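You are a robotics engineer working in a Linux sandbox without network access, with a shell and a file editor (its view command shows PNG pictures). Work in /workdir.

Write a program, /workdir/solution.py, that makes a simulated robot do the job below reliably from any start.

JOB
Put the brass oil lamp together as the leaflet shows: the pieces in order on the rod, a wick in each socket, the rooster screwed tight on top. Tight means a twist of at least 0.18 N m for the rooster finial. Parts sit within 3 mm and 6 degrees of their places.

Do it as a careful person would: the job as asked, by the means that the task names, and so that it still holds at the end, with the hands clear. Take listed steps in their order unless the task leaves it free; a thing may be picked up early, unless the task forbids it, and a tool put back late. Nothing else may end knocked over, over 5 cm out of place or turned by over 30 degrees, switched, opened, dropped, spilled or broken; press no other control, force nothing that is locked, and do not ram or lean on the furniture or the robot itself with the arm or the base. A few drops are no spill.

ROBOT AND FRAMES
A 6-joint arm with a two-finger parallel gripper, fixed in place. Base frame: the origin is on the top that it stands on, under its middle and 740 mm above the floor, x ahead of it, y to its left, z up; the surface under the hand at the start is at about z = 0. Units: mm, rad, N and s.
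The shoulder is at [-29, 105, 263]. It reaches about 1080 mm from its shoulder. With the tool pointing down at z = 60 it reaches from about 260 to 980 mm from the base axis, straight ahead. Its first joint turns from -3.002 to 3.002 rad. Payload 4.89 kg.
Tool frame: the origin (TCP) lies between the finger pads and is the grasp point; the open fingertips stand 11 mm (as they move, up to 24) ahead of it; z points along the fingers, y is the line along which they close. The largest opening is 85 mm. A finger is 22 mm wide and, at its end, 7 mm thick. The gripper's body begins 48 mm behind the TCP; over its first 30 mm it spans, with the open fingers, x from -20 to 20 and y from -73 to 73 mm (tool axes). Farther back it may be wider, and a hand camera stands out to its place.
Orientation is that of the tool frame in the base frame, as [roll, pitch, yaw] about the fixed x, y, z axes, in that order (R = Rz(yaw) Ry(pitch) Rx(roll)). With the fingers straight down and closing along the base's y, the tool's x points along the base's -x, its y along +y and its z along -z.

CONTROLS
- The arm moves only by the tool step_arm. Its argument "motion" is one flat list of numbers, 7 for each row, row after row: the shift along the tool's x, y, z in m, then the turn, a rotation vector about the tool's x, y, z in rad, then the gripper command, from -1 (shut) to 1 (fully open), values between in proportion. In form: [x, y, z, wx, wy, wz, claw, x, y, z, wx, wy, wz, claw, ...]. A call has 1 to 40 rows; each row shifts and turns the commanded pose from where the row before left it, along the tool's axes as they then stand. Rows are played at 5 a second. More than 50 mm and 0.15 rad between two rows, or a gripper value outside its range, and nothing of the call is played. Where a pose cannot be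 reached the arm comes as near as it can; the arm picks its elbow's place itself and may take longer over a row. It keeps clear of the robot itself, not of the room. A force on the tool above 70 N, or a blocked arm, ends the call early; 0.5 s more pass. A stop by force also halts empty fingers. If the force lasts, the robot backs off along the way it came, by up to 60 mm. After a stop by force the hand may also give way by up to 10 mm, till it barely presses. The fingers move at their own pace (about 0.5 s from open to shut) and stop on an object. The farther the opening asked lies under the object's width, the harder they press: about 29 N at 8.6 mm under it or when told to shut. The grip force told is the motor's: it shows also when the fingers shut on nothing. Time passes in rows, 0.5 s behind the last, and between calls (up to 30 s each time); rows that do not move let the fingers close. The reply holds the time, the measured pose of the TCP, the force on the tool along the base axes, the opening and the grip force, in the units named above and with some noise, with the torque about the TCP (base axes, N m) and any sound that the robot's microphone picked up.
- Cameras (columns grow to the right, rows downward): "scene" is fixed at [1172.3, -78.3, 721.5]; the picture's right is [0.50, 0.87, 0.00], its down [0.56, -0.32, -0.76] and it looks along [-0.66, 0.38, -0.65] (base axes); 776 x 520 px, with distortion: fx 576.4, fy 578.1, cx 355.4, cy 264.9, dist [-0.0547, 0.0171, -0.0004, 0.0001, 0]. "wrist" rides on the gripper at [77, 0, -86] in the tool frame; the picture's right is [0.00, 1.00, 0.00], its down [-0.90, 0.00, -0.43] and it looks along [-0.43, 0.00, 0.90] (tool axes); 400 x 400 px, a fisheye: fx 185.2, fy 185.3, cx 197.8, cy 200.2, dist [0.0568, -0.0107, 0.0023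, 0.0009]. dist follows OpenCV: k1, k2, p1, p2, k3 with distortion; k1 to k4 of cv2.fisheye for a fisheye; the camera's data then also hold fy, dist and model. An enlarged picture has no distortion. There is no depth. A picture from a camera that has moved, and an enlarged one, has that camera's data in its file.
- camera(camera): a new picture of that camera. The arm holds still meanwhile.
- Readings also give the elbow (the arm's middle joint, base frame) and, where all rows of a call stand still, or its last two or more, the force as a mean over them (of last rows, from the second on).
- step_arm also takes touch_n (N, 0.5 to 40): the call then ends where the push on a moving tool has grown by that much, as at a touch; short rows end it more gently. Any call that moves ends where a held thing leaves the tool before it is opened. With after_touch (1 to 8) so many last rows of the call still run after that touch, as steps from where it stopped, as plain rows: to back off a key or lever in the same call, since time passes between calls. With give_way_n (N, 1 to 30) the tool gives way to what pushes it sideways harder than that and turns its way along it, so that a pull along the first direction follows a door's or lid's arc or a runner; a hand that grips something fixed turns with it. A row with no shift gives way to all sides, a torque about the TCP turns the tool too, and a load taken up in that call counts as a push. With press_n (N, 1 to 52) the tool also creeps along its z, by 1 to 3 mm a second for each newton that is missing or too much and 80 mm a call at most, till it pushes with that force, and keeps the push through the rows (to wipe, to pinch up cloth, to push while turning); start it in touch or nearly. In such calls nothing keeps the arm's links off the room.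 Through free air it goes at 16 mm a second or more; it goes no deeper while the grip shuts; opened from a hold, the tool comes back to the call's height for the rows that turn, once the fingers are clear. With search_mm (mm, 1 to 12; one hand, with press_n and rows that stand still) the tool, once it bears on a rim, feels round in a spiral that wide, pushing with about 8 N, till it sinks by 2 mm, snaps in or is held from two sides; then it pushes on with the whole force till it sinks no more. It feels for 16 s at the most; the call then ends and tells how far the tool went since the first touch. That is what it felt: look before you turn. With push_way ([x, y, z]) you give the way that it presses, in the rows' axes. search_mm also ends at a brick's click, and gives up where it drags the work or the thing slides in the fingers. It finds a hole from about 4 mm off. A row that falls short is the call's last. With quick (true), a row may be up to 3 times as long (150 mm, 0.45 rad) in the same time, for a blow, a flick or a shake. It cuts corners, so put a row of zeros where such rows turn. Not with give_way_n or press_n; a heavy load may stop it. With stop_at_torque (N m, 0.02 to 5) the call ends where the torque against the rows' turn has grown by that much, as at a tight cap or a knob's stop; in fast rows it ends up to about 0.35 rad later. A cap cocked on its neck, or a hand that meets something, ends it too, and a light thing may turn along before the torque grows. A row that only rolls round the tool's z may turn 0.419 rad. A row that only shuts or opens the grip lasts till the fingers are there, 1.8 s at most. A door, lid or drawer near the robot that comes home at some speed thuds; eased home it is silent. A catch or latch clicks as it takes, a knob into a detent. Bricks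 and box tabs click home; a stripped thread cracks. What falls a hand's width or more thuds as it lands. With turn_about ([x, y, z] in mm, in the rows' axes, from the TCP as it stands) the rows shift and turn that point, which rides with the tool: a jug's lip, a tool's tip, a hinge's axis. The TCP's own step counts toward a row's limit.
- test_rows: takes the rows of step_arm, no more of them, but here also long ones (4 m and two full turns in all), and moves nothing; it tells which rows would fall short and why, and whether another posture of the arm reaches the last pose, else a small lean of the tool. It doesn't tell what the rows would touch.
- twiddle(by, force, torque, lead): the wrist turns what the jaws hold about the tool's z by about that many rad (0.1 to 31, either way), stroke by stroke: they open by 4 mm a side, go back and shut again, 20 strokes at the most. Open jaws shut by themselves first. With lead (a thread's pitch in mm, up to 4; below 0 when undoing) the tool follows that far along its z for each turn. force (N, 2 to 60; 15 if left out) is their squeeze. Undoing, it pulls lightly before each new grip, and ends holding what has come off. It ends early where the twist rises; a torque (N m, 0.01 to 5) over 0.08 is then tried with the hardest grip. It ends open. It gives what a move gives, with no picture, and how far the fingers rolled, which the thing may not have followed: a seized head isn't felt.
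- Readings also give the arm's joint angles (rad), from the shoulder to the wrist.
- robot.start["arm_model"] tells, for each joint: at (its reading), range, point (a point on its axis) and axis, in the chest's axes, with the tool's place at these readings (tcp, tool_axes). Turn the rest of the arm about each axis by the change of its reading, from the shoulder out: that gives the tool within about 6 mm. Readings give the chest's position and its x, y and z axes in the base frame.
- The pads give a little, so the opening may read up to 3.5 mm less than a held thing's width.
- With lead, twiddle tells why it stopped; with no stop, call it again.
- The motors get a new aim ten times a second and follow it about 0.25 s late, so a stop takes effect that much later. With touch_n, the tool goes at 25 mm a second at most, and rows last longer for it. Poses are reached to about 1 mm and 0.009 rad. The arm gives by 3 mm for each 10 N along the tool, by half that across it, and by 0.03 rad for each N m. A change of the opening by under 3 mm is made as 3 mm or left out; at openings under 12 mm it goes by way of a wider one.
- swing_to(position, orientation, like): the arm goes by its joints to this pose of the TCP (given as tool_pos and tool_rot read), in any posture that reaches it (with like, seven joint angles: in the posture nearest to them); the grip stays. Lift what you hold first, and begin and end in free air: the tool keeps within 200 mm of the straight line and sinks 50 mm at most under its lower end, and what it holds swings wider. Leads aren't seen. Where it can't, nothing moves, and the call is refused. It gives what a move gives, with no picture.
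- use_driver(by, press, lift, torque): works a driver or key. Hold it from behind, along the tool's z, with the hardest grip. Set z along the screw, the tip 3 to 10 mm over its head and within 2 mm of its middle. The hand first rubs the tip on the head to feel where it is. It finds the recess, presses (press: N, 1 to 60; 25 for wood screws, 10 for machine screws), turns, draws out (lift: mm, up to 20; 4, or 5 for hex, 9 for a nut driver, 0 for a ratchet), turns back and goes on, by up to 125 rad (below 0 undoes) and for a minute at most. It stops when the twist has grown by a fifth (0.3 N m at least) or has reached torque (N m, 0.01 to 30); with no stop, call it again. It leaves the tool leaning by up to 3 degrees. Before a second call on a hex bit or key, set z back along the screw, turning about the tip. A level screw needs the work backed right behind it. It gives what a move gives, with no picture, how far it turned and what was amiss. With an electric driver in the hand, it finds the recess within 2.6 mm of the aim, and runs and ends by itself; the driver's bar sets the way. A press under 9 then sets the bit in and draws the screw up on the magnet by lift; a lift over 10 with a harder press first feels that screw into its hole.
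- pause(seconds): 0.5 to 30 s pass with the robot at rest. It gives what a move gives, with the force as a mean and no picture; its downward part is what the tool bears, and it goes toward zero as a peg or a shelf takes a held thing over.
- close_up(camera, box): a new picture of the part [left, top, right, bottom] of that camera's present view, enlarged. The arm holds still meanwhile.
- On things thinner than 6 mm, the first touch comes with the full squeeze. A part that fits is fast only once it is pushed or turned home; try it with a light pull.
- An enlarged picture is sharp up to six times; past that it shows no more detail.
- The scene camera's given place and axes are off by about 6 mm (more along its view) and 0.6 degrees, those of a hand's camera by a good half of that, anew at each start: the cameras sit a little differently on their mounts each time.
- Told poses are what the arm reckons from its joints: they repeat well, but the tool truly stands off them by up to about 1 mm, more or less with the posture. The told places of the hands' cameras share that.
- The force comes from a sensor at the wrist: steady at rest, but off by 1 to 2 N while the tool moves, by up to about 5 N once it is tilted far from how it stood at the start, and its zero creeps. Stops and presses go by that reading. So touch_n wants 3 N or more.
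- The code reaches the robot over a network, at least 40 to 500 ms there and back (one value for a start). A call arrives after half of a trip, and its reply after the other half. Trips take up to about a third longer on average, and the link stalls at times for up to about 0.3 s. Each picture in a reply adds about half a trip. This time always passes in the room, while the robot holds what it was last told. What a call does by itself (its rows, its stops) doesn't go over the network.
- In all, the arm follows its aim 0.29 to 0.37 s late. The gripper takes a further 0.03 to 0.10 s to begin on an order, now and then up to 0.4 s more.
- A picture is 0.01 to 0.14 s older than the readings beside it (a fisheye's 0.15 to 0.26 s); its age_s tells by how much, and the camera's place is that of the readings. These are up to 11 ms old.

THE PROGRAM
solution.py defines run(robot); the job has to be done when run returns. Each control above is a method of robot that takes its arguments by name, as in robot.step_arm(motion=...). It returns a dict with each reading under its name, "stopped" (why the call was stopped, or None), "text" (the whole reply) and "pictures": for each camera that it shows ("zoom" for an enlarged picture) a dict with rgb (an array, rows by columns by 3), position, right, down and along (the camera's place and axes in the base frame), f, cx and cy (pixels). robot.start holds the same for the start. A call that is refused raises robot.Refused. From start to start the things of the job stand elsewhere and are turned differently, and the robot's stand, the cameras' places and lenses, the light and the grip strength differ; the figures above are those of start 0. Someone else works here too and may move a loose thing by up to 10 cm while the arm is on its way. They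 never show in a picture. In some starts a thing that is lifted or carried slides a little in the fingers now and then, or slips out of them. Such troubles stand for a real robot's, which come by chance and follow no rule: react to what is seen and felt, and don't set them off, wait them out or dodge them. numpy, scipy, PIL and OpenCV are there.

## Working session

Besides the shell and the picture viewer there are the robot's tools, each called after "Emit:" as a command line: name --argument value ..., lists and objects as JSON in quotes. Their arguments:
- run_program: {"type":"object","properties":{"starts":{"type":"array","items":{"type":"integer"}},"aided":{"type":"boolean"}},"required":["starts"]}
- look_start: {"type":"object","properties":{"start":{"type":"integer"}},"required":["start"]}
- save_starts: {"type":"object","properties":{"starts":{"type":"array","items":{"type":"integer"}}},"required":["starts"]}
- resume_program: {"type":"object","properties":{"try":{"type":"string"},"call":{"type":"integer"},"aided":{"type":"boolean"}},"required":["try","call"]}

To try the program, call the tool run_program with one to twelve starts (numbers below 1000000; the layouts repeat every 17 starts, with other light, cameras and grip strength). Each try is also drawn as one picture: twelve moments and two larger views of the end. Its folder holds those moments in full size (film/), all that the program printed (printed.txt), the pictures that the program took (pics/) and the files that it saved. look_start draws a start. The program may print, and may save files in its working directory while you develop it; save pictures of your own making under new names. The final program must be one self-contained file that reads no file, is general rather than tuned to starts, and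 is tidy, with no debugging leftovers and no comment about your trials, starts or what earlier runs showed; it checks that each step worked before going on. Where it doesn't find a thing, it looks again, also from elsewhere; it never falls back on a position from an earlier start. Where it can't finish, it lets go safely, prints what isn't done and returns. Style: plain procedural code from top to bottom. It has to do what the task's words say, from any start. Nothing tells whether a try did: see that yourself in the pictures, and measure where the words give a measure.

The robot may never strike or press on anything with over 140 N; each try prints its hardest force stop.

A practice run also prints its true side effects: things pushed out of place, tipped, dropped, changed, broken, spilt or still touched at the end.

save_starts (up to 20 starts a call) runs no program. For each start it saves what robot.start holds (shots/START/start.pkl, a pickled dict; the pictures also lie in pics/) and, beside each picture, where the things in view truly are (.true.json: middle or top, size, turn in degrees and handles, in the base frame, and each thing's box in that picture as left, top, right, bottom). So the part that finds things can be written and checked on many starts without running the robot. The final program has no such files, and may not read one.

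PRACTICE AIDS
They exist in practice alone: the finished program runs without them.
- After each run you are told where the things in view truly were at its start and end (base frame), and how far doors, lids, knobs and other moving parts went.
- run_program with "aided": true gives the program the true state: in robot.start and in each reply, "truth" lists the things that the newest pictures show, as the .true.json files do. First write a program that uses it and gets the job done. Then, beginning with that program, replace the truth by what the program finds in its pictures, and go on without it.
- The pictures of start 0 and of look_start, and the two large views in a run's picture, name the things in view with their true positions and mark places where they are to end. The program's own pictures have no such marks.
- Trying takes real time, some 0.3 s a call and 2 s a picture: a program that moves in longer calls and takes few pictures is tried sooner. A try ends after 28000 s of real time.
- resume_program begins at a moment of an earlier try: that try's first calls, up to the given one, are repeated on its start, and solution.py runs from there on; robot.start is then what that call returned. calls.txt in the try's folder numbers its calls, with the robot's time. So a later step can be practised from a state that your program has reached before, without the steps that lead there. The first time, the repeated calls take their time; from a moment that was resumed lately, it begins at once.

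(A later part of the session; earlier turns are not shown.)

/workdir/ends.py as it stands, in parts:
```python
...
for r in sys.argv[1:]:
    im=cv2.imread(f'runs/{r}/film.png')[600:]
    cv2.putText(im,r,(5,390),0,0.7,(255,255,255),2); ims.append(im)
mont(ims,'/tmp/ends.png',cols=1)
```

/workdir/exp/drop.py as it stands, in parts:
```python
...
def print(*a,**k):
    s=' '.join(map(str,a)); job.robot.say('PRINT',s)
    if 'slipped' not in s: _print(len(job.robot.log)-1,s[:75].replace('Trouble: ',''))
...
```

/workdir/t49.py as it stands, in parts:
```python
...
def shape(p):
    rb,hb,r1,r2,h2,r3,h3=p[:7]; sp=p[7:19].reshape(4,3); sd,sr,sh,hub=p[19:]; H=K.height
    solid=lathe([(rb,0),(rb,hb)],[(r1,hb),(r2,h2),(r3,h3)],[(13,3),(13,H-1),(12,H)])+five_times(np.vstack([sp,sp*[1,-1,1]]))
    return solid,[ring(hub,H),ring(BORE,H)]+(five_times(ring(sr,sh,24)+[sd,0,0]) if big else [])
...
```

```bash
cd /workdir && sed -n 960,1440p solution.py
```

```text
    brass = cv2.morphologyEx(pic['brass'].astype(np.uint8), cv2.MORPH_CLOSE, disc(2 * scale))
    if pic['camera'] == 'scene':
        brass[robot_mask(pic)] = 0
    forget_vanished(pic)
    for thing in job.things:
        if in_picture(pic, project(pic, thing.middle), -200) and not wholly_in(pic, thing):
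            brass[cv2.dilate(silhouette(pic, thing.parts), disc(2 * scale)) > 0] = 0
    for _ in range(20):
        patches = patches_on_table(pic, opened(brass, 1.5 * scale))
        if not patches:
            break
        thing, mask = recognise(pic, evidence, patches[0]), filled(pic, patches[0])
        if thing and wholly_in(pic, thing) and (thing.worth > 0.5 or in_picture(pic, patches[0], 2).all()):
            mask = cv2.dilate(silhouette(pic, thing.parts), disc(2 * scale))
            found.append(thing)
            if thing.kind is job.lamp_kind:
                thing.axes = as_numbered(thing.axes)
        brass[mask > 0], evidence[mask > 0] = 0, 0
    for thing in found:
        enter(thing)


def enter(new):
    """Put a thing on the list in place of what was thought to be there, unless that was seen better."""
    rivals = [old for old in job.things if np.linalg.norm(old.middle - new.middle) < 25
              or old.kind is new.kind and not old.worth and np.linalg.norm(old.middle - new.middle) < 130]
    if is_propped(new.kind, new.axes):
        rivals = [old for old in rivals if old.kind.period == FIFTH]
    if all(old.kind is new.kind or old.worth < new.worth + 0.2 for old in rivals):
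        forget(*rivals)
        job.things.append(new)


def forget(*things):
    job.things = [thing for thing in job.things if not any(thing is gone for gone in things)]


def forget_vanished(pic):
    """Drop the things from the list in whose place the picture shows the bare table."""
    for thing in job.things:
        mask = silhouette(pic, thing.parts) > 0
        if in_picture(pic, project(pic, thing.middle), 2) and mask.any() and pic['bare'][mask].mean() > 0.6:
            forget(thing)


def survey():
    """Find the things on the table with the scene camera."""
    park()
    map_room()
    forget_vanished(job.scene)
    patches = [on_plane(job.scene, contour[:, 0], 12) for contour in patches_on_table(job.scene, job.scene['brass'])]
    while patches:
        pic = close_up('scene', patches.pop(0), 55)
        take_stock(pic)
        patches = [points for points in patches if not in_picture(pic, project(pic, points), 25).all()]


# ---------------------------------------------------------------- finding and taking

def listed(kind):
    return [thing for thing in job.things if thing.kind is kind]


def known(kind):
    return [thing for thing in listed(kind) if thing.worth > 0]


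def doubt(*things):
    """The things have to be looked for again; till then the arm still keeps clear of their places."""
    for thing in things:
        thing.worth = 0.0


def lamp():
    return find(job.lamp_kind)


def look_from_above(spot):
    """Look down on a spot of the table with the hand camera, if the arm can get there."""
    tilt = here()[4] if job.held else 0.3
    sight = np.array([77.0, 0.0, -86.0])
    options = [[pose_with(sight, spot + 60 * heading(azimuth) + 360 * UP, azimuth, tilt)] for azimuth in AZIMUTHS]
    if merits(options, job.width, obstacles()).max() > 10:
        travel(choose(options, job.width, obstacles(), 'look')[0])
        take_stock(close_up('wrist', spot[None], 200))


def find(kind):
    """The surest and nearest thing of a kind.  If none is known, look for it with the one camera and then the other."""
    if not known(kind):
        survey()
    if not known(kind) and len(job.may_lie) < len(KINDS):
        job.may_lie = {other.name for other in KINDS}
        survey()
    if not known(kind):
        steps = np.arange(-1100, 1101, 220.0)
        spots = [np.array([x, y, 0.0]) for x in steps for y in steps if 250 < np.hypot(x, y) < 1150]
        for spot in sorted(spots, key=lambda spot: np.linalg.norm(spot - job.table_middle))[:16]:
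            if not known(kind) and wall_gap(spot) > 0:
                look_from_above(spot)
    if not known(kind):
        raise Trouble(f'no {kind.name} is to be seen')
    return max(known(kind), key=lambda thing: thing.worth - np.linalg.norm(thing.place[:2] - job.place[:2]) / 2000)


def inspect(kind, plan):
    """Go over a thing and look until it is where it was thought to be.

    plan gives, for a thing, the poses from over it down to it and the fingers' opening.
    """
    for _ in range(6):
        thing = find(kind)
        doubt(thing)
        poses, opening = plan(thing)
        travel(poses[0], opening)
        take_stock(close_up('wrist', thing.middle[None], 110))
        seen = [new for new in known(kind) if np.linalg.norm(new.middle - thing.middle) < 12]
        if seen:
            return seen[0]
    raise Trouble(f'the hand camera does not find the {kind.name}')


def spun(kind, axes):
    """The axes, and for a dish also those of its other turns round its bore."""
    shares = (0, -0.2, 0.2, -0.4, 0.4) if kind.period == FIFTH else (0,)
    return [axes @ turned(share * FIFTH * UP) for share in shares]


def check_place(thing, slack=3.0, rise=0.2):
    """A thing as a close look with the hand camera shows it; its worth tells how clearly it does."""
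    pic = close_up('wrist', np.vstack(thing.parts), 6 + slack)
    freedom = freedom_of(np.diag([2, 2, rise]), 0.1 * free_turns(thing.kind, thing.axes))
    fits = [fit(pic, thing.kind, thing.place, axes, freedom, slack) for axes in spun(thing.kind, thing.axes)]
    best = max(fits, key=lambda found: found[2])
    if best[2] < 0.6:
        fits += [fit(pic, thing.kind, thing.place + shift, best[1], freedom, slack / 2) for shift in ring(slack, 0, 6)]
    return make_thing(thing.kind, *max(fits, key=lambda found: found[2]))


def check_held():
    """Look how the thing sits between the fingers now.  It counts as shifted only if that fits clearly better."""
    held = job.held
    pic = close_up('wrist', np.vstack(placed(held.parts, job.place, job.axes)), 8)
    x, y, z = job.axes.T
    place, axes = job.place + job.axes @ held.place, job.axes @ held.axes
    sight = (place - pic['position']) / np.linalg.norm(place - pic['position'])
    best = fit(pic, held.kind, place, axes, freedom_of([y, np.cross(sight, y)]), 1.2)
    freedom = freedom_of([3 * x, 0.5 * y, 3 * z], [0.02 * x, 0.1 * y, 0.02 * z, 0.1 * axes[:, 2]])
    starts = [(place, axes, 2)] + [(place, other, 6) for other in spun(held.kind, axes)]
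    if best[2] < 0.5:
        pads = job.place + (fingertip_reach(job.width) - 8) * z
        swings = [turned(angle * y) for angle in (-0.4, -0.2, 0.2, 0.4)]
        starts += [(pads + swing @ (place - pads), swing @ axes, 4) for swing in swings]
        starts += [(place - drop * UP, axes, 4) for drop in (4, 8, 12)]
    fits = [best] + [fit(pic, held.kind, *start, freedom, slack) for *start, slack in starts]
    doubts = [0.1 + 0.01 * np.linalg.norm((new - place)[:2]) + 0.5 * np.linalg.norm((new_axes - axes)[:, 2])
              for new, new_axes, _ in fits[1:]]
    place, axes, share = fits[np.argmax([found[2] - doubt for found, doubt in zip(fits, [0, *doubts])])]
    if share < 0.3:
        held.worth = 0.0
        raise Trouble(f'the {held.kind.name} does not sit in the fingers as it should')
    job.held = make_thing(held.kind, job.axes.T @ (place - job.place), job.axes.T @ axes)


def stands(thing):
    return thing.axes[2, 2] > 0.9 or is_propped(thing.kind, thing.axes)


def lean_toward(thing, azimuth):
    """The angle by which a propped dish leans toward an azimuth; 0 for other things."""
    return np.arcsin(heading(azimuth) @ thing.axes[:, 2] * is_propped(thing.kind, thing.axes))


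def grip_width(thing):
    return (thing.kind.grip if stands(thing) else thing.kind.lying_grip)[0]


def with_rises(pose):
    return np.array([shifted(pose, rise * UP) for rise in RISES])


def grip_poses(thing, azimuth, tilt):
    """Poses down to the grip of a standing thing.  A tilted hand takes it with the pads' low corners."""
    width, height = thing.kind.grip
    side = np.clip(2.3 * tilt, -0.8, 0.8)
    height += 10.5 * (1 - abs(side)) * abs(np.sin(tilt))
    corner = thing.place + height * thing.axes[:, 2]
    return with_rises(pose_with(pad_corner(width, side), corner, azimuth, tilt + lean_toward(thing, azimuth)))


def grip_azimuths(thing):
    """The sides from which the fingers can close on a thing."""
    if is_round(thing.kind, thing.axes) or stands(thing) and thing.kind is not ROOSTER:
        return AZIMUTHS[np.abs(lean_toward(thing, AZIMUTHS + np.pi / 2)) < 0.065]
    return azimuth_of(thing.axes[:, 0 if stands(thing) else 2]) + np.array([0, np.pi])


def grip_options(thing, tilts):
    """Lists of poses down to a grip from which the thing can be held upright."""
    if stands(thing):
        return [grip_poses(thing, azimuth, tilt) for tilt in tilts for azimuth in grip_azimuths(thing)]
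    width, along, under = thing.kind.lying_grip
    corner = thing.place + along * thing.axes[:, 2] - under * thing.axes[:, 1] * thing.axes[2, 1]
    corner[2] = max(corner[2], 2.0)
    toward_top = AZIMUTHS if is_round(thing.kind, thing.axes) else grip_azimuths(thing)[:1]
    return [with_rises(pose_with(pad_corner(width), corner, azimuth, LEAN)) for azimuth in toward_top]


def fetch_options(thing):
    """Lists of poses down to any grip that will do to bring the thing to a better place."""
    if stands(thing):
        return grip_options(thing, FETCH_TILTS)
    width, along, under = thing.kind.lying_grip
    middle, options = thing.place + (along - under) * thing.axes[:, 2], []
    for tilt in FETCH_TILTS:
        height = max(middle[2], 2 + 9 * np.cos(tilt) + 10.5 * abs(np.sin(tilt)))
        options += [with_rises(pose_with(pad_corner(width, 0) - 9 * UP, np.r_[middle[:2], height], azimuth, tilt))
                    for azimuth in grip_azimuths(thing)]
    return options


def plan_grip(thing, tilts, enough):
    """The best poses from over a thing down to its grip, and the fingers' opening.

    If their merit is not enough and another grip has more room, that one is taken, to move the thing first.
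    """
    opening, cylinders, options = grip_width(thing) + 16, obstacles(thing), grip_options(thing, tilts)
    merit = merits(options, opening, cylinders).max()
    if merit < enough and merits(fetch_options(thing), opening, cylinders).max() > merit + 6 * (merit > 0):
        options = fetch_options(thing)
    return choose(options, opening, cylinders, f'take the {thing.kind.name}'), opening


def go_down_to(thing, poses, opening):
    """From over a thing, bring the open fingers down to the last of the poses.  Gives the arm's bias there."""
    travel(poses[0], opening)
    slide(poses[-3], touch_n=TOUCH)
    bias = None if job.reply['stopped'] else settle(poses[-1], pad_corner(opening), RISES[-2] * UP, touch_n=TOUCH)
    doubt(thing)
    if bias is None:
        job.failed_grips.append(poses[-1])
        raise Trouble(f'the hand met something on its way down to the {thing.kind.name}')
    return bias


def grasp(thing, poses, opening):
    """Take hold of a thing and lift it a little.  If it then hangs badly in the fingers, set it straight back."""
    name, width = thing.kind.name, grip_width(thing)
    bias = go_down_to(thing, poses, opening)
    seen = check_place(thing, rise=0.2 if stands(thing) and thing.kind.period != FIFTH else 1.0)
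    if seen.worth < 0.3:
        raise Trouble(f'the {name} is not between the open fingers')
    goal = shifted(poses[-1], (seen.place - thing.place) * [1, 1, 0])
    if np.linalg.norm(goal - poses[-1]) > 0.7:
        slide(goal + bias, touch_n=TOUCH)
    place, axes = job.axes.T @ (seen.place - job.place), job.axes.T @ seen.axes
    grip(SHUT)
    if abs(job.width - width + 1) > 4:
        width = job.width
        grip(opening)
        raise Trouble(f'the fingers closed to {width:.0f} mm on the {name}')
    axes = turned(np.cross(axes[:, 2], axes[:, 2] * [1, 0, 1])) @ axes
    job.held, job.least_width = make_thing(thing.kind, place * [1, 0, 1], axes), job.width - 5
    job.taken_tilt = poses[-1, 4] - lean_toward(thing, poses[-1, 3])
    move_by(22 * UP, step=8)
    try:
        check_held()
    except Trouble:
        move_by(-23 * UP, step=1.5, touch_n=4)
        let_go()
        raise
    forget(thing)


def upright_tilt():
    """The hand's tilt in which the held thing stands upright."""
    return np.arctan2(-job.held.axes[0, 2], -job.held.axes[2, 2])


def upright_pose(place, azimuth):
    """The pose in which the held thing stands upright on a place."""
    return pose_with(job.held.place, place, azimuth, upright_tilt())


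def let_go():
    """Open the fingers a little and draw them back along their length."""
    job.held = None
    grip(job.width + 12)
    move_by(-BACK_OFF * job.axes[:, 2], step=12)


def resting_pose(spot, azimuth, tilt):
    """The pose in which the held thing, or else the fingers, just reach the table at a spot."""
    pose = pose_with(job.held.middle, spot, azimuth, tilt)
    points = np.vstack([*job.held.parts, pad_corner(job.width, 1), pad_corner(job.width, -1)])
    return shifted(pose, -(pose[2] + (points @ tool_axes(pose)[2]).min()) * UP)


def free_spots():
    """Spots on the table that the scene camera has seen empty, the nearest first."""
    steps = np.arange(-800, 801, 40.0)
    spots = np.stack(np.meshgrid(steps, steps, [0.0]), -1).reshape(-1, 3)
    pixels = project(job.scene, spots[:, None] + ring(45, 0, 8))
    free = (sample(job.scene['bare'].astype(np.uint8), pixels) > 0).all(1) & in_picture(job.scene, pixels, 10).all(1)
    far = np.linalg.norm(spots[:, :2] - BASE_AXIS, axis=1)
    free &= (far > 380) & (far < 760) & (wall_gap(spots) > 150)
    for x, y, radius, top in obstacles():
        free &= np.hypot(spots[:, 0] - x, spots[:, 1] - y) > radius + 70 + min(top, 150) / 2
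    return sorted(spots[free], key=lambda spot: np.linalg.norm(spot[:2] - job.place[:2]))


def held_at(pose):
    """The held thing as it would be with the hand in a pose."""
    axes = tool_axes(pose)
    return make_thing(job.held.kind, pose[:3] + axes @ job.held.place, axes @ job.held.axes)


def plan_put_down(tilt):
    """A free spot and the poses down to it, such that the hand has room to take the thing again."""
    opening, cylinders, spots = job.width + 16, obstacles(), free_spots()
    for needed, spot in [(needed, spot) for needed, step in ((22, 3), (17, 1), (12, 1)) for spot in spots[::step]]:
        options = [with_rises(resting_pose(spot, azimuth, tilt)) for azimuth in AZIMUTHS[::2]]
        elbows = solve_arm(np.array(options)[:, -1])[0][:, 2]
        merit = merits(options, opening, cylinders) * (elbows > BENT_ELBOW)
        for k in np.argsort(-merit)[:(merit > needed).sum()]:
            thing = held_at(options[k][-1])
            held, job.held = job.held, None
            again, job.held = merits(grip_options(thing, thing.kind.tilts[:1]), opening, cylinders).max(), held
            if again > needed:
                return spot, options[k]
    raise Trouble(f'there is no free spot for the {job.held.kind.name}')


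def tilt_to_rest():
    """The hand's tilt in which the held thing comes to rest upright, or else on its side, or else as it lay."""
    upright = upright_tilt()
    if abs(wrap(upright - job.taken_tilt)) < 0.9:
        return upright
    tilts = [upright + np.arccos(rest[2, 2]) for rest in job.held.kind.rests if job.taken_tilt == LEAN]
    return next((max(tilt, LOW_TILT) for tilt in tilts if LOW_TILT - 0.7 < tilt < LEAN), job.taken_tilt)


def put_down():
    """Set the held thing on a free spot of the table."""
    spot, poses = plan_put_down(tilt_to_rest())
    tilt = poses[0, 4]
    travel(poses[1])
    slide(poses[2])
    if stands(held_at(poses[2])) and job.held.worth:
        check_held()
        tilt = np.clip(upright_tilt(), -1.15, 0.85)
    goal = resting_pose(spot, poses[0][3], tilt)
    slide(shifted(goal, 12 * UP), step=10, touch_n=TOUCH)
    slide(shifted(goal, -12 * UP), step=1.5, touch_n=4)
    job.things.append(held_at(here()))
    let_go()


def draw_clear():
    """Take the held thing out from under the rim of the lamp's dish."""
    thing = held_at(here())
    points = np.vstack(thing.parts)
    for stand in listed(job.lamp_kind):
        short = max(radius + 8 - np.linalg.norm(points[:, :2] - (x, y), axis=1).min()
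                    for x, y, radius, top in stand.cylinders if top > points[:, 2].min())
        if short > 0:
            move_by(short * heading(azimuth_of(thing.middle - stand.place)), step=8, touch_n=TOUCH)


def is_stranded(thing):
    """Whether a thing lies so that the hand cannot come at it along its axis."""
    if stands(thing):
        return False
    options = grip_options(thing, ()) + fetch_options(thing)
    return merits(options, grip_width(thing) + 16, obstacles(thing)).max() < -4


def plan_pinch(thing):
    """Poses down to where the fingers can pinch a lying thing from any side, and their opening."""
    opening = min(2 * np.linalg.norm((np.vstack(thing.parts) - thing.middle)[:, :2], axis=1).max() + 12, FULL_OPENING)
    corner = np.r_[thing.middle[:2], 3]
    options = [with_rises(pose_with(pad_corner(opening - 25, np.sign(tilt)), corner, azimuth, tilt))
               for tilt in FETCH_TILTS[::2] for azimuth in AZIMUTHS]
    return choose(options, opening, obstacles(thing), f'reach the {thing.kind.name}'), opening


def pinch(thing):
    """Take hold of a stranded thing from any side and lift it a little.  It may turn between the fingers."""
    poses, opening = plan_pinch(thing)
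    go_down_to(thing, poses, opening)
    grip(SHUT)
    if job.width < 9:
        grip(opening)
        raise Trouble(f'the fingers closed beside the {thing.kind.name}')
    job.held = make_thing(thing.kind, job.axes.T @ (thing.place - job.place), job.axes.T @ thing.axes, 0.0)
    job.least_width, job.taken_tilt = job.width / 2, poses[-1, 4]
    forget(thing)
    move_by(22 * UP, step=4)


def pick_up(kind, tilts):
    """Take a thing of the kind as it stands upright; one that lies or is hard to get at is first moved."""
    for enough in (16, 10, 10, 10, 10, 10):
        if job.held:
            put_down()
        if is_stranded(find(kind)):
            pinch(inspect(kind, plan_pinch))
            draw_clear()
            continue
        thing = inspect(kind, lambda seen: plan_grip(seen, tilts, enough))
        grasp(thing, *plan_grip(thing, tilts, enough))
        draw_clear()
        if stands(thing) and np.isclose(tilts, job.taken_tilt).any():
            return
    raise Trouble(f'the {kind.name} does not stay upright')


# ---------------------------------------------------------------- building the lamp

def set_lamp(place, axes):
    """Note where the lamp stands."""
    job.things = [thing for thing in job.things if thing.kind.name != 'lamp']
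    job.things.append(make_thing(job.lamp_kind, place * [1, 1, 0], axes))
    job.lamp_yaw = azimuth_of(axes[:, 0])


def seated(piece):
    """The piece as it stands in its place on the rod."""
    return make_thing(piece, lamp().place * [1, 1, 0] + piece.seat * UP, lamp().axes)


def plan_look(foot):
    options = [[np.r_[foot.place + 30 * heading(azimuth) + 290 * UP, azimuth, 0.2]] for azimuth in AZIMUTHS]
    return choose(options, FULL_OPENING, obstacles(), 'look at the foot'), FULL_OPENING


def calibrate_scene():
    """Correct the scene camera's aim by where the hand camera sees the foot, and map the room anew.

    If the cameras differ by much, or still differ afterwards, the foot may have been moved between their looks.
    """
    for believable in (45, 150, 150):
        from_afar, from_near = lamp(), inspect(FOOT, plan_look)
        before, after = (foot.middle - job.scene['position'] for foot in (from_afar, from_near))
        if np.linalg.norm(after - before) < believable:
            job.scene_turn = turned(np.cross(before, after) / (before @ after)) @ job.scene_turn
        doubt(from_near)
        job.things, job.wall, job.table = [from_near], 0 * job.wall, 0 * job.table
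        map_room()
        survey()
        if np.linalg.norm(lamp().middle - from_near.middle) < 8:
            return
    raise Trouble('the two cameras do not agree on where the foot stands')


def socket_place(stand, index):
    return stand.place + LARGE_DISH.seat * UP + stand.axes @ five_times(SOCKET)[index]


def socket_options(stand, index, tilts):
    """Lists of poses that take a wick down into a socket of the lamp."""
    wick = make_thing(WICK, socket_place(stand, index), np.eye(3))
    outward = azimuth_of(wick.place - stand.place)
    return [grip_poses(wick, outward + turn, tilt) for tilt in tilts for turn in np.arange(-0.75, 0.8, 0.15)]


def round_socket(stand, index):
    """The obstacles for a hand that works at one socket: the lamp's stem, the other wicks, and all else."""
    stem = [(x, y, radius, top) for x, y, radius, top in stand.cylinders
            if top > LARGE_DISH.seat + 20 and np.hypot(*stand.place[:2] - (x, y)) < 3]
    wicks = [(*socket_place(stand, other)[:2], 6, LARGE_DISH.seat + 40) for other in range(5) if other != index]
    return obstacles(lamp()) + stem + wicks


def room_at_socket(stand, index, tilts):
    return merits(socket_options(stand, index, tilts), 28, round_socket(stand, index)).max()


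def rooms_at_sockets(place):
    """For each turn of the large dish on a lamp at a place, the room at the socket that is hardest to get at."""
    stands = [make_thing(lamp_with(PIECES[:3]), place, turned(yaw * UP)) for yaw in DISH_YAWS]
```

```bash
cd /workdir && sed -n 1440,1925p solution.py
```

```text
    stands = [make_thing(lamp_with(PIECES[:3]), place, turned(yaw * UP)) for yaw in DISH_YAWS]
    return np.array([min(room_at_socket(stand, index, WICK.tilts[:2]) for index in range(5)) for stand in stands])


def room_round_lamp(place):
    """The room for the hand at the piece or socket that is hardest to get at, with the lamp growing on a place."""
    rooms = [rooms_at_sockets(place).max() - 17]
    for count, piece in enumerate([*PIECES, ROOSTER]):
        cylinders = STAND + make_thing(lamp_with(PIECES[:count]), place, np.eye(3)).cylinders
        for thing in known(piece):
            room = merits(grip_options(thing, piece.tilts), grip_width(thing) + 16, cylinders).max()
            if room < 16:
                room = merits(fetch_options(thing), grip_width(thing) + 16, cylinders).max()
            rooms.append(room)
    return min(rooms)


def make_room():
    """If the arm would not get at a piece or a socket, slide the lamp's foot a little aside by the rod."""
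    foot = lamp()
    room = room_round_lamp(foot.place)
    if room > 0 or job.foot_moved:
        return
    places = [place for place in foot.place + ring(FOOT_SHIFT, 0, 8) if wall_gap(place) > 80
              and all(np.hypot(place[0] - x, place[1] - y) > radius + 72 for x, y, radius, _ in obstacles(foot))]
    rooms = [room_round_lamp(place) for place in places]
    if max(rooms, default=room) < room + 5:
        return
    shift, rod = places[np.argmax(rooms)] - foot.place, foot.cylinders[:1]
    poses = choose(grip_options(foot, [0.66]), 36, obstacles(foot) + rod, 'take the rod')
    travel(poses[0], 36)
    if not slide(poses[-1], touch_n=TOUCH):
        raise Trouble('the rod is not between the open fingers')
    grip(SHUT)
    job.foot_moved = True
    slide(shifted(poses[-1], shift), step=4)
    set_lamp(foot.place + shift, foot.axes)
    let_go()
    inspect(FOOT, plan_look)


def sight_rod(guess, low, high):
    """An upright plane through the hand camera and the dark rod, as its level normal and offset, or None."""
    pic = close_up('wrist', guess + np.outer([low, high], UP), 18)
    toward = (guess - pic['position']) * [1, 1, 0]
    across = np.cross(UP, toward) / np.linalg.norm(toward)
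    offsets = np.arange(-240, 241) / 10
    pixels = project(pic, guess + offsets[:, None] * across + np.linspace(low, high, 40)[:, None, None] * UP)
    strip = sample(pic['smooth'], pixels).sum(2)
    slope = np.median((strip[:, 4:] - strip[:, :-4]) / (strip[:, 4:] + strip[:, :-4] + 10), 0)
    slope = np.pad(slope * in_picture(pic, pixels[:, 2:-2]).all(0), 2)
    falls, rises = (cv2.dilate(sign * slope[None], np.ones((1, 9)))[0] for sign in (-1, 1))
    score = np.minimum(falls[:-80], rises[80:]) * (np.percentile(strip[:, 40:-40], 25, axis=0) < 200)
    middle = score.argmax() + 40
    if score.max() < 0.03:
        return None
    edges = []
    for sign in (-1, 1):
        near = np.clip(middle + 40 * sign + np.arange(-9, 10), 0, len(offsets) - 1)
        weight = np.maximum(sign * slope[near] - (sign * slope[near]).max() / 2, 0)
        edges.append(offsets[near] @ weight / weight.sum())
    normal = np.cross(UP, toward + np.mean(edges) * across)
    normal /= np.linalg.norm(normal)
    return normal[:2], normal @ pic['position']


def locate_rod(pose):
    """Find the rod from two sides while the held piece hovers over it in the pose."""
    guess = lamp().place * [1, 1, 0]
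    high = min(ROD_TOP - 17, ROD_TOP + HOVER - 0.65 * np.abs(job.held.kind.points[:, :2]).max())
    low = max(high - 25, job.held.kind.seat + 1)
    planes = []
    for side in (-1, 1):
        slide(shifted(pose, 32 * side * tool_axes(pose)[:, 1]), step=16)
        planes.append(sight_rod(guess, low, high))
    if None not in planes:
        place = np.r_[np.linalg.solve(*map(np.array, zip(*planes))), 0.0]
        if np.linalg.norm(place - guess) < 25:
            set_lamp(place, lamp().axes)
            return True
    doubt(*known(job.lamp_kind))
    return False


def azimuth_at_rod(piece):
    """The side from which the hand has most room to take the held piece down the rod."""
    azimuths = AZIMUTHS
    if piece.period == FIFTH:
        spout = tool_axes(upright_pose(np.zeros(3), 0.0)) @ job.held.axes[:, 0]
        yaws = job.dish_yaws if piece is LARGE_DISH else [job.lamp_yaw]
        azimuths = [yaw + k * FIFTH - azimuth_of(spout) for yaw in yaws for k in range(5)]
    rod = lamp().place * [1, 1, 0]
    heights = np.linspace(ROD_TOP + 45, piece.seat, 6)
    options = [[upright_pose(rod + height * UP, azimuth) for height in heights] for azimuth in azimuths]
    others = [cylinder for cylinder in obstacles() if np.linalg.norm(cylinder[:2] - rod[:2]) > 3]
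    return choose(options, job.width + 12, others, f'put the {piece.name} on the rod')[0, 3]


def on_rod(height, azimuth):
    """The pose in which the held thing has its base at a height on the rod's axis."""
    return upright_pose(lamp().place * [1, 1, 0] + height * UP, azimuth)


def thread_on(piece):
    """Bring the held piece over the rod and a little way down it.  Gives the arm's bias there."""
    for farther in (0, 0, 1.8, -1.8, 3.5, -3.5, 5.2, -5.2):
        azimuth = azimuth_at_rod(piece)
        travel(on_rod(ROD_TOP + HOVER + 30, azimuth))
        check_held()
        if upright_tilt() < piece.tilts[0] - 0.11:
            raise Trouble(f'the {piece.name} has tipped between the fingers')
        if not locate_rod(on_rod(ROD_TOP + HOVER, azimuth)):
            move_by(30 * UP)
            continue
        check_held()
        offset = farther * heading(azimuth)
        bias = settle(shifted(on_rod(ROD_TOP + 3, azimuth), offset), job.held.place, 16 * UP, touch_n=TOUCH)
        if bias is not None:
            free, bias = job.force, shifted(bias, offset)
            for push in (TOUCH, 2 * TOUCH):
                if slide(on_rod(ROD_TOP - 11, azimuth) + bias, step=2.5, touch_n=push):
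                    return azimuth, shifted(bias, 0.2 * (job.force - free) * [1, 1, 0])
                if held_at(here()).place[2] > ROD_TOP - 3:
                    break
                bias = shifted(bias, 0.3 * (job.force - free) * [1, 1, 0])
        move_by(20 * UP, step=8)
    raise Trouble(f'the {piece.name} does not go over the rod')


def lower(piece, azimuth, bias):
    """Take the held piece down the rod till it rests on the others, and let it go."""
    if held_at(here()).place[2] > piece.seat + 8:
        slide(on_rod(piece.seat + 6, azimuth) + bias, step=5, touch_n=15)
    slide(on_rod(piece.seat - 2, azimuth) + bias, step=1.5, touch_n=TOUCH)
    let_go()


def seen_on_rod(piece, slack=3.0):
    """The piece as the hand camera shows it in its place on the rod, or None."""
    seen = check_place(seated(piece), slack, rise=2)
    hides_rod = share_of('brass', seen.place + np.outer(np.arange(0, 5, 0.5), UP)) > 0.5
    return seen if seen.worth > 0.35 and abs(seen.place[2] - piece.seat) < 2.5 and hides_rod else None


def face(options):
    """With open fingers, stop short of the best of several grips, from where the hand camera sees the place."""
    options = [[shifted(poses[-1], -80 * tool_axes(poses[-1])[:, 2])] for poses in options]
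    travel(choose(options, FULL_OPENING, obstacles(), 'look at the lamp')[0], FULL_OPENING)


def look_on_rod(piece):
    """Go and see whether the piece is in its place on the rod."""
    face(grip_options(seated(piece), piece.tilts[:1]))
    return seen_on_rod(piece, 6.0)


def set_on_stack(piece, azimuth, bias):
    """Lower the held piece onto the others.  Gives it as it is then seen there."""
    lower(piece, azimuth, bias)
    seen = seen_on_rod(piece) or look_on_rod(piece)
    if seen is None:
        raise Trouble(f'the {piece.name} is not seen in its place on the rod')
    return seen


def spout_error(small_dish):
    return wrap(azimuth_of(small_dish.axes[:, 0]) - job.lamp_yaw, FIFTH)


def line_up_spouts(seen):
    """Turn the small dish on the rod till its spouts lie over those of the large one."""
    for _ in range(4):
        if not locate_dish():
            raise Trouble('the large dish is not seen on the rod')
        if abs(spout_error(seen)) < 0.045:
            return
        azimuth = here()[3]
        grasp(seen, grip_poses(seen, azimuth, SMALL_DISH.tilts[0]), grip_width(seen) + 16)
        lifted = held_at(here())
        azimuth -= spout_error(lifted)
        slide(upright_pose(lifted.place, azimuth))
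        seen = set_on_stack(SMALL_DISH, azimuth, np.zeros(5))
    raise Trouble('the spouts of the dishes do not line up')


def mount(piece):
    """Take a piece from the table and set it down on the others on the rod."""
    if piece is LARGE_DISH:
        rooms = rooms_at_sockets(lamp().place)
        job.dish_yaws = DISH_YAWS[rooms > rooms.max() - 4]
    seen = look_on_rod(piece) if job.lost_at_lamp else None
    if seen is None:
        pick_up(piece, piece.tilts)
        seen = set_on_stack(piece, *thread_on(piece))
    if piece is SMALL_DISH:
        line_up_spouts(seen)
    axes = seen.axes if piece is LARGE_DISH else lamp().axes
    job.lamp_kind = lamp_with(PIECES[:PIECES.index(piece) + 1])
    set_lamp(seen.place, axes)
    job.loose_kinds.remove(piece)


def locate_dish():
    """Look at the large dish from close by and note where the lamp stands."""
    seen = check_place(seated(LARGE_DISH), 5)
    if seen.worth < 0.3:
        doubt(*known(job.lamp_kind))
        return False
    set_lamp(seen.place, as_numbered(seen.axes))
    return True


def feel_into_socket(goal):
    """Lower the held wick to the pose; where it meets the socket's rim, try a little nearer and farther."""
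    bias = settle(shifted(goal, 13 * UP), job.held.place, 14 * UP, touch_n=TOUCH)
    for offset in () if bias is None else (0, 2.2, -2.2, 4.4, -4.4):
        pose = shifted(goal, offset * heading(goal[3])) + bias
        if offset:
            play([shifted(aimed(), 4 * UP), shifted(pose, 14 * UP)])
        slide(shifted(pose, -3 * UP), step=2, touch_n=TOUCH)
        if here()[2] < goal[2] + 4:
            return True
    return False


def wick_stands(index):
    """Whether the hand camera shows a wick's white tip upright over the socket."""
    socket = socket_place(lamp(), index)
    close_up('wrist', socket + WICK_TIP, 16)
    return tip_share(WICK, socket, np.eye(3)) > 0.7


def look_in_socket(index):
    """Go and see whether a wick stands in the socket."""
    face(socket_options(lamp(), index, WICK.tilts))
    if not locate_dish():
        raise Trouble('the large dish is not seen on the rod')
    return wick_stands(index)


def bring_wick(index):
    """Lower the held wick into a socket and let it go."""
    for _ in range(4):
        tilt, stand = upright_tilt(), lamp()
        poses = choose(socket_options(stand, index, [tilt]), 28, round_socket(stand, index), 'reach the socket')
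        travel(poses[0])
        check_held()
        slide(poses[1])
        if locate_dish() and feel_into_socket(upright_pose(socket_place(lamp(), index), poses[0, 3])):
            return let_go()
        move_by(40 * UP, step=8)
    raise Trouble('the wick does not go into its socket')


def set_wick(index):
    """Take a wick from the table and stand it in a socket."""
    if job.lost_at_lamp and look_in_socket(index):
        return
    rooms = np.array([room_at_socket(lamp(), index, [tilt]) for tilt in WICK.tilts])
    if rooms.max() < -4:
        raise Trouble('the hand has no room at the socket')
    pick_up(WICK, [tilt for tilt, room in zip(WICK.tilts, rooms) if room > rooms.max() - 6])
    bring_wick(index)
    if not wick_stands(index) and not look_in_socket(index):
        raise Trouble('the wick is not seen in its socket')


def keep_wick(index):
    """After a mishap, see that the socket still has its wick."""
    if job.wicks_in_doubt and not look_in_socket(index):
        set_wick(index)


# ---------------------------------------------------------------- the rooster

def azimuth_for(last_joint):
    """The azimuth in which the upright hand over the rod has its last joint at an angle."""
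    return solve_arm(np.r_[lamp().place + ROD_TOP * UP, 0, 0][None])[0][0, 0] + np.pi - last_joint


def screw(pose, centre, angle, step=0.12, **stops):
    """Turn the hand clockwise from a pose round the upright through a centre.  Gives the pose that it ends in."""
    turns = np.linspace(0, -angle, int(abs(angle) / step) + 2)[1:]
    poses = [np.r_[centre + turned(turn * UP) @ (pose[:3] - centre), pose[3] + turn, pose[4]] for turn in turns]
    return poses[-1] if play(poses, **stops) else here()


def locate_cone(pose):
    """Find the top of the stack from two sides while the rooster hovers over it in the pose."""
    places = []
    for side in (-1, 1):
        slide(shifted(pose, 32 * side * tool_axes(pose)[:, 1]), step=16)
        seen = seen_on_rod(CONE, 3.0 if places else 6.0)
        if seen:
            places.append(seen.place)
            set_lamp(np.mean(places, 0), lamp().axes)
    if not places:
        doubt(lamp())
    return bool(places)


def thread_catches():
    """Turn the rooster on the rod's end, and back if it jams.  Tells whether it then resists a light pull."""
    pose = shifted(aimed(), -2 * UP)
    centre = held_at(pose).place
    turned_to = screw(pose, centre, 4.2, stop_at_torque=0.2)
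    if job.reply['stopped']:
        screw(turned_to, centre, -((pose[3] + 0.2 - turned_to[3]) % (2 * np.pi)))
    height = job.place[2]
    move_by(10 * UP, step=1, touch_n=6)
    return job.place[2] < height + 2.5


def start_rooster():
    """Take the rooster from the table and start it on the rod's thread."""
    pick_up(ROOSTER, ROOSTER.tilts)
    for offset in (0, 2, -2):
        azimuth = azimuth_for(-2.7)
        travel(on_rod(ROD_TOP + HOVER + 30, azimuth))
        check_held()
        across, _, down = job.held.place - (ROOSTER.grip[1] + fingertip_reach(job.width)) * UP
        if abs(across) > 3 or down > 8 or abs(job.held.axes[0, 2]) > 0.06:
            raise Trouble('the rooster has shifted between the fingers')
        if not locate_cone(on_rod(ROD_TOP + HOVER + 10, azimuth)):
            continue
        goal = shifted(on_rod(ROD_TOP + 9, azimuth), offset * heading(azimuth))
        bias = settle(goal, job.held.place, 13 * UP, touch_n=TOUCH)
        if bias is not None and not slide(shifted(goal, -22 * UP) + bias, step=1, touch_n=4) and thread_catches():
            return release_rooster()
        move_by(30 * UP, step=8)
    raise Trouble('the rooster does not catch on the thread')


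def release_rooster():
    """Open the fingers so wide that they can turn round the rooster, and note how it stands."""
    forget(*listed(ROOSTER))
    job.things.append(make_thing(ROOSTER, seated(ROOSTER).place, turned(here()[3] * UP)))
    job.held = None
    grip(WIDE)


def fork_rooster():
    """Turn the open hand back round the rooster, take out the arm's error, and close the fingers loosely on it."""
    first = azimuth_for(-2.2)
    azimuth = first - (first - azimuth_of(known(ROOSTER)[0].axes[:, 0])) % np.pi
    pose = pose_with(pad_corner(FORK, 0), seated(ROOSTER).place + 30 * UP, azimuth, 0.0)
    travel(pose, WIDE)
    job.aim_place = job.aim_place + 0.7 * (job.place - job.aim_place)
    play([pose], FORK, rest=3)
    return pose


def run_rooster_down():
    """Turn the rooster by half turns till it meets the cone bead.  The loose fingers do not push the lamp about."""
    for _ in range(20):
        pose = fork_rooster()
        screw(pose, pose[:3], pose[3] - azimuth_for(1.3), 0.09, stop_at_torque=0.1)
        is_down = job.reply['stopped']
        release_rooster()
        if is_down:
            return
    raise Trouble('the rooster does not come down on the cone bead')


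def tighten_rooster():
    """Press on the rooster, which keeps the foot from turning, and turn it by small steps till it is tight."""
    free_force, free_twist = job.force, job.reply['wrist_torque'][2]
    for _ in range(8):
        pose = shifted(fork_rooster(), -4 * UP)
        grip(SHUT)
        if abs(job.width - ROOSTER.grip[0]) > 3:
            grip(WIDE)
            raise Trouble('the rooster is not found between the fingers')
        twists, tight = [0.0] * 6, False
        while not tight and solve_arm(pose[None])[0][0, 5] < 2.6:
            pose = shifted(pose, 0.1 * (job.force - free_force) * [1, 1, 0])
            pose = screw(pose, pose[:3], 0.07 if twists[-1] > 0.12 else 0.2, rest=3)
            twists.append(job.reply['wrist_torque'][2] - free_twist)
            tight = np.mean(twists[-2:]) > TIGHT or min(twists[-6:]) > FIRM
        release_rooster()
        if tight:
            return move_by(70 * UP)
    raise Trouble('the rooster does not come tight')


# ---------------------------------------------------------------- the job

def begin(robot):
    """Set up what the program knows, from the readings and pictures of the start."""
    job.robot, job.wrist = robot, robot.start['pictures']['wrist']
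    note(robot.start)
    job.aim_place, job.aim_axes, job.opening = job.place, job.axes, FULL_OPENING
    job.told_place = job.wrist_place = job.axes.T @ (job.wrist['position'] - job.place)
    job.told_axes = job.wrist_axes = job.axes.T @ camera_axes(job.wrist)
    job.scene_turn = np.eye(3)
    job.casts = {camera: [colour_cast(pic['rgb'])] for camera, pic in robot.start['pictures'].items()}
    job.things, job.rack, job.failed_grips, job.held = [], [], [], None
    job.wall = job.table = np.zeros((2 * MAP_SPAN // MAP_CELL,) * 2, np.uint8)
    job.wall_gap, job.table_middle = np.full(job.wall.shape, 500.0), job.place * [1, 1, 0]
    job.wall_normal, job.wall_front, job.leaflet_front = np.zeros(3), -MAP_SPAN, MAP_SPAN
    job.lamp_kind, job.lamp_yaw, job.loose_kinds = FOOT, 0.0, list(KINDS)
    job.may_lie = {ROOSTER.name}
    job.lost_at_lamp = job.wicks_in_doubt = job.calibrated = job.foot_moved = False


def lift_hand():
    """Lift the hand high.  An arm that is turned as far as the stand's pole swings a little away from it."""
    far, bearing = to_polar(here())[:2]
    if solve_arm(here()[None])[0][0, 0] < -1.8:
        bearing += 0.12
    slide(np.r_[BASE_AXIS + far * heading(bearing)[:2], 400, here()[3:]])


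def look_round():
    """Find the things, and correct both cameras."""
    lift_hand()
    map_room()
    survey()
    job.calibrated = job.calibrated or calibrate_wrist(0.9)
    if not job.calibrated:
        travel(plan_look(lamp())[0][0])
        job.calibrated = calibrate_wrist(0.8)
    if not job.calibrated:
        raise Trouble('the hand camera does not show the finger pads')
    calibrate_scene()


def recover(trouble):
    """Get the hand clear after a step has gone wrong, and look round if something has fallen."""
    at_lamp = any(np.linalg.norm(thing.place[:2] - job.place[:2]) < 110 for thing in listed(job.lamp_kind))
    job.lost_at_lamp = job.lost_at_lamp or at_lamp and job.held is None
    job.wicks_in_doubt |= LARGE_DISH not in job.loose_kinds and (at_lamp or isinstance(trouble, Dropped))
    if isinstance(trouble, Dropped):
        grip(job.least_width + 17)
    rise = ROD_TOP + 25 - held_at(here()).place[2] if job.held and at_lamp else np.clip(330 - job.place[2], 0, 60)
    move_by(max(rise, 0) * UP, step=10, touch_n=15)
    if job.held:
        put_down()
    if isinstance(trouble, Dropped):
        survey()


def attempt(step, *arguments):
    """Do a step, several times if need be; a refused call counts as trouble too.  Tells whether it worked."""
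    trouble, job.lost_at_lamp = None, False
    for _ in range(8):
        try:
            if trouble:
                recover(trouble)
            step(*arguments)
            return True
        except (*MISHAPS, job.robot.Refused) as error:
            print(f'Trouble: {error}.')
            trouble = error
    attempt_to_rest(trouble)
    return False


def attempt_to_rest(trouble):
    """Put down what the hand holds and take the arm away."""
    for _ in range(3):
        try:
            recover(trouble)
            return park()
        except (*MISHAPS, job.robot.Refused) as error:
            trouble = error


def steps_of_job():
    pieces = [(f'put the {piece.name} on the rod', mount, piece) for piece in PIECES]
    wicks = [(f'stand a wick in socket {index + 1}', set_wick, index) for index in range(5)]
    checks = [(f'see to the wick in socket {index + 1}', keep_wick, index) for index in range(5)]
    return [('find the parts', look_round), ('make room round the foot', make_room),
            *pieces[:3], *wicks, *pieces[3:5], *checks, *pieces[5:],
            ('start the rooster on the thread', start_rooster), ('screw the rooster down', run_rooster_down),
            ('turn the rooster tight', tighten_rooster), *checks, ('take the hand away', park)]


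def run(robot):
    begin(robot)
    steps = steps_of_job()
    for number, (_, *step) in enumerate(steps):
        if not attempt(*step):
            print('Not done: ' + '; '.join(text for text, *_ in steps[number:]) + '.')
            return
    print('The lamp is assembled and the rooster is tight.')
```

```bash
cd /workdir && cat > ends2.py <<'E'
import sys,cv2,numpy as np
ims=[]
for r in sys.argv[1:]:
    im=cv2.imread(f'runs/{r}/film.png')[600:]
    cv2.putText(im,r,(5,390),0,0.7,(255,255,255),2); ims.append(im)
h=min(i.shape[0] for i in ims); w=min(i.shape[1] for i in ims)
ims=[i[:h,:w] for i in ims]
rows=[np.hstack(ims[k:k+2]) for k in range(0,len(ims),2)]
out=np.vstack(rows); print(out.shape)
cv2.imwrite('/tmp/ends.png',cv2.resize(out,None,fx=0.8,fy=0.8,interpolation=cv2.INTER_AREA))
E
python ends2.py 058_start40{36,37,38,39,40,41}; ls runs/058_start4036/film; cat runs/058_start4036/printed.txt | head
```

```text
(1200, 2560, 3)
00_0s.png
01_35s.png
02_82s.png
03_146s.png
04_209s.png
05_333s.png
06_459s.png
07_662s.png
08_705s.png
09_847s.png
10_996s.png
11_1183s.png
Trouble: the cone bead has slipped out of the fingers.
Trouble: the rooster has slipped out of the fingers.
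The lamp is assembled and the rooster is tight.
```

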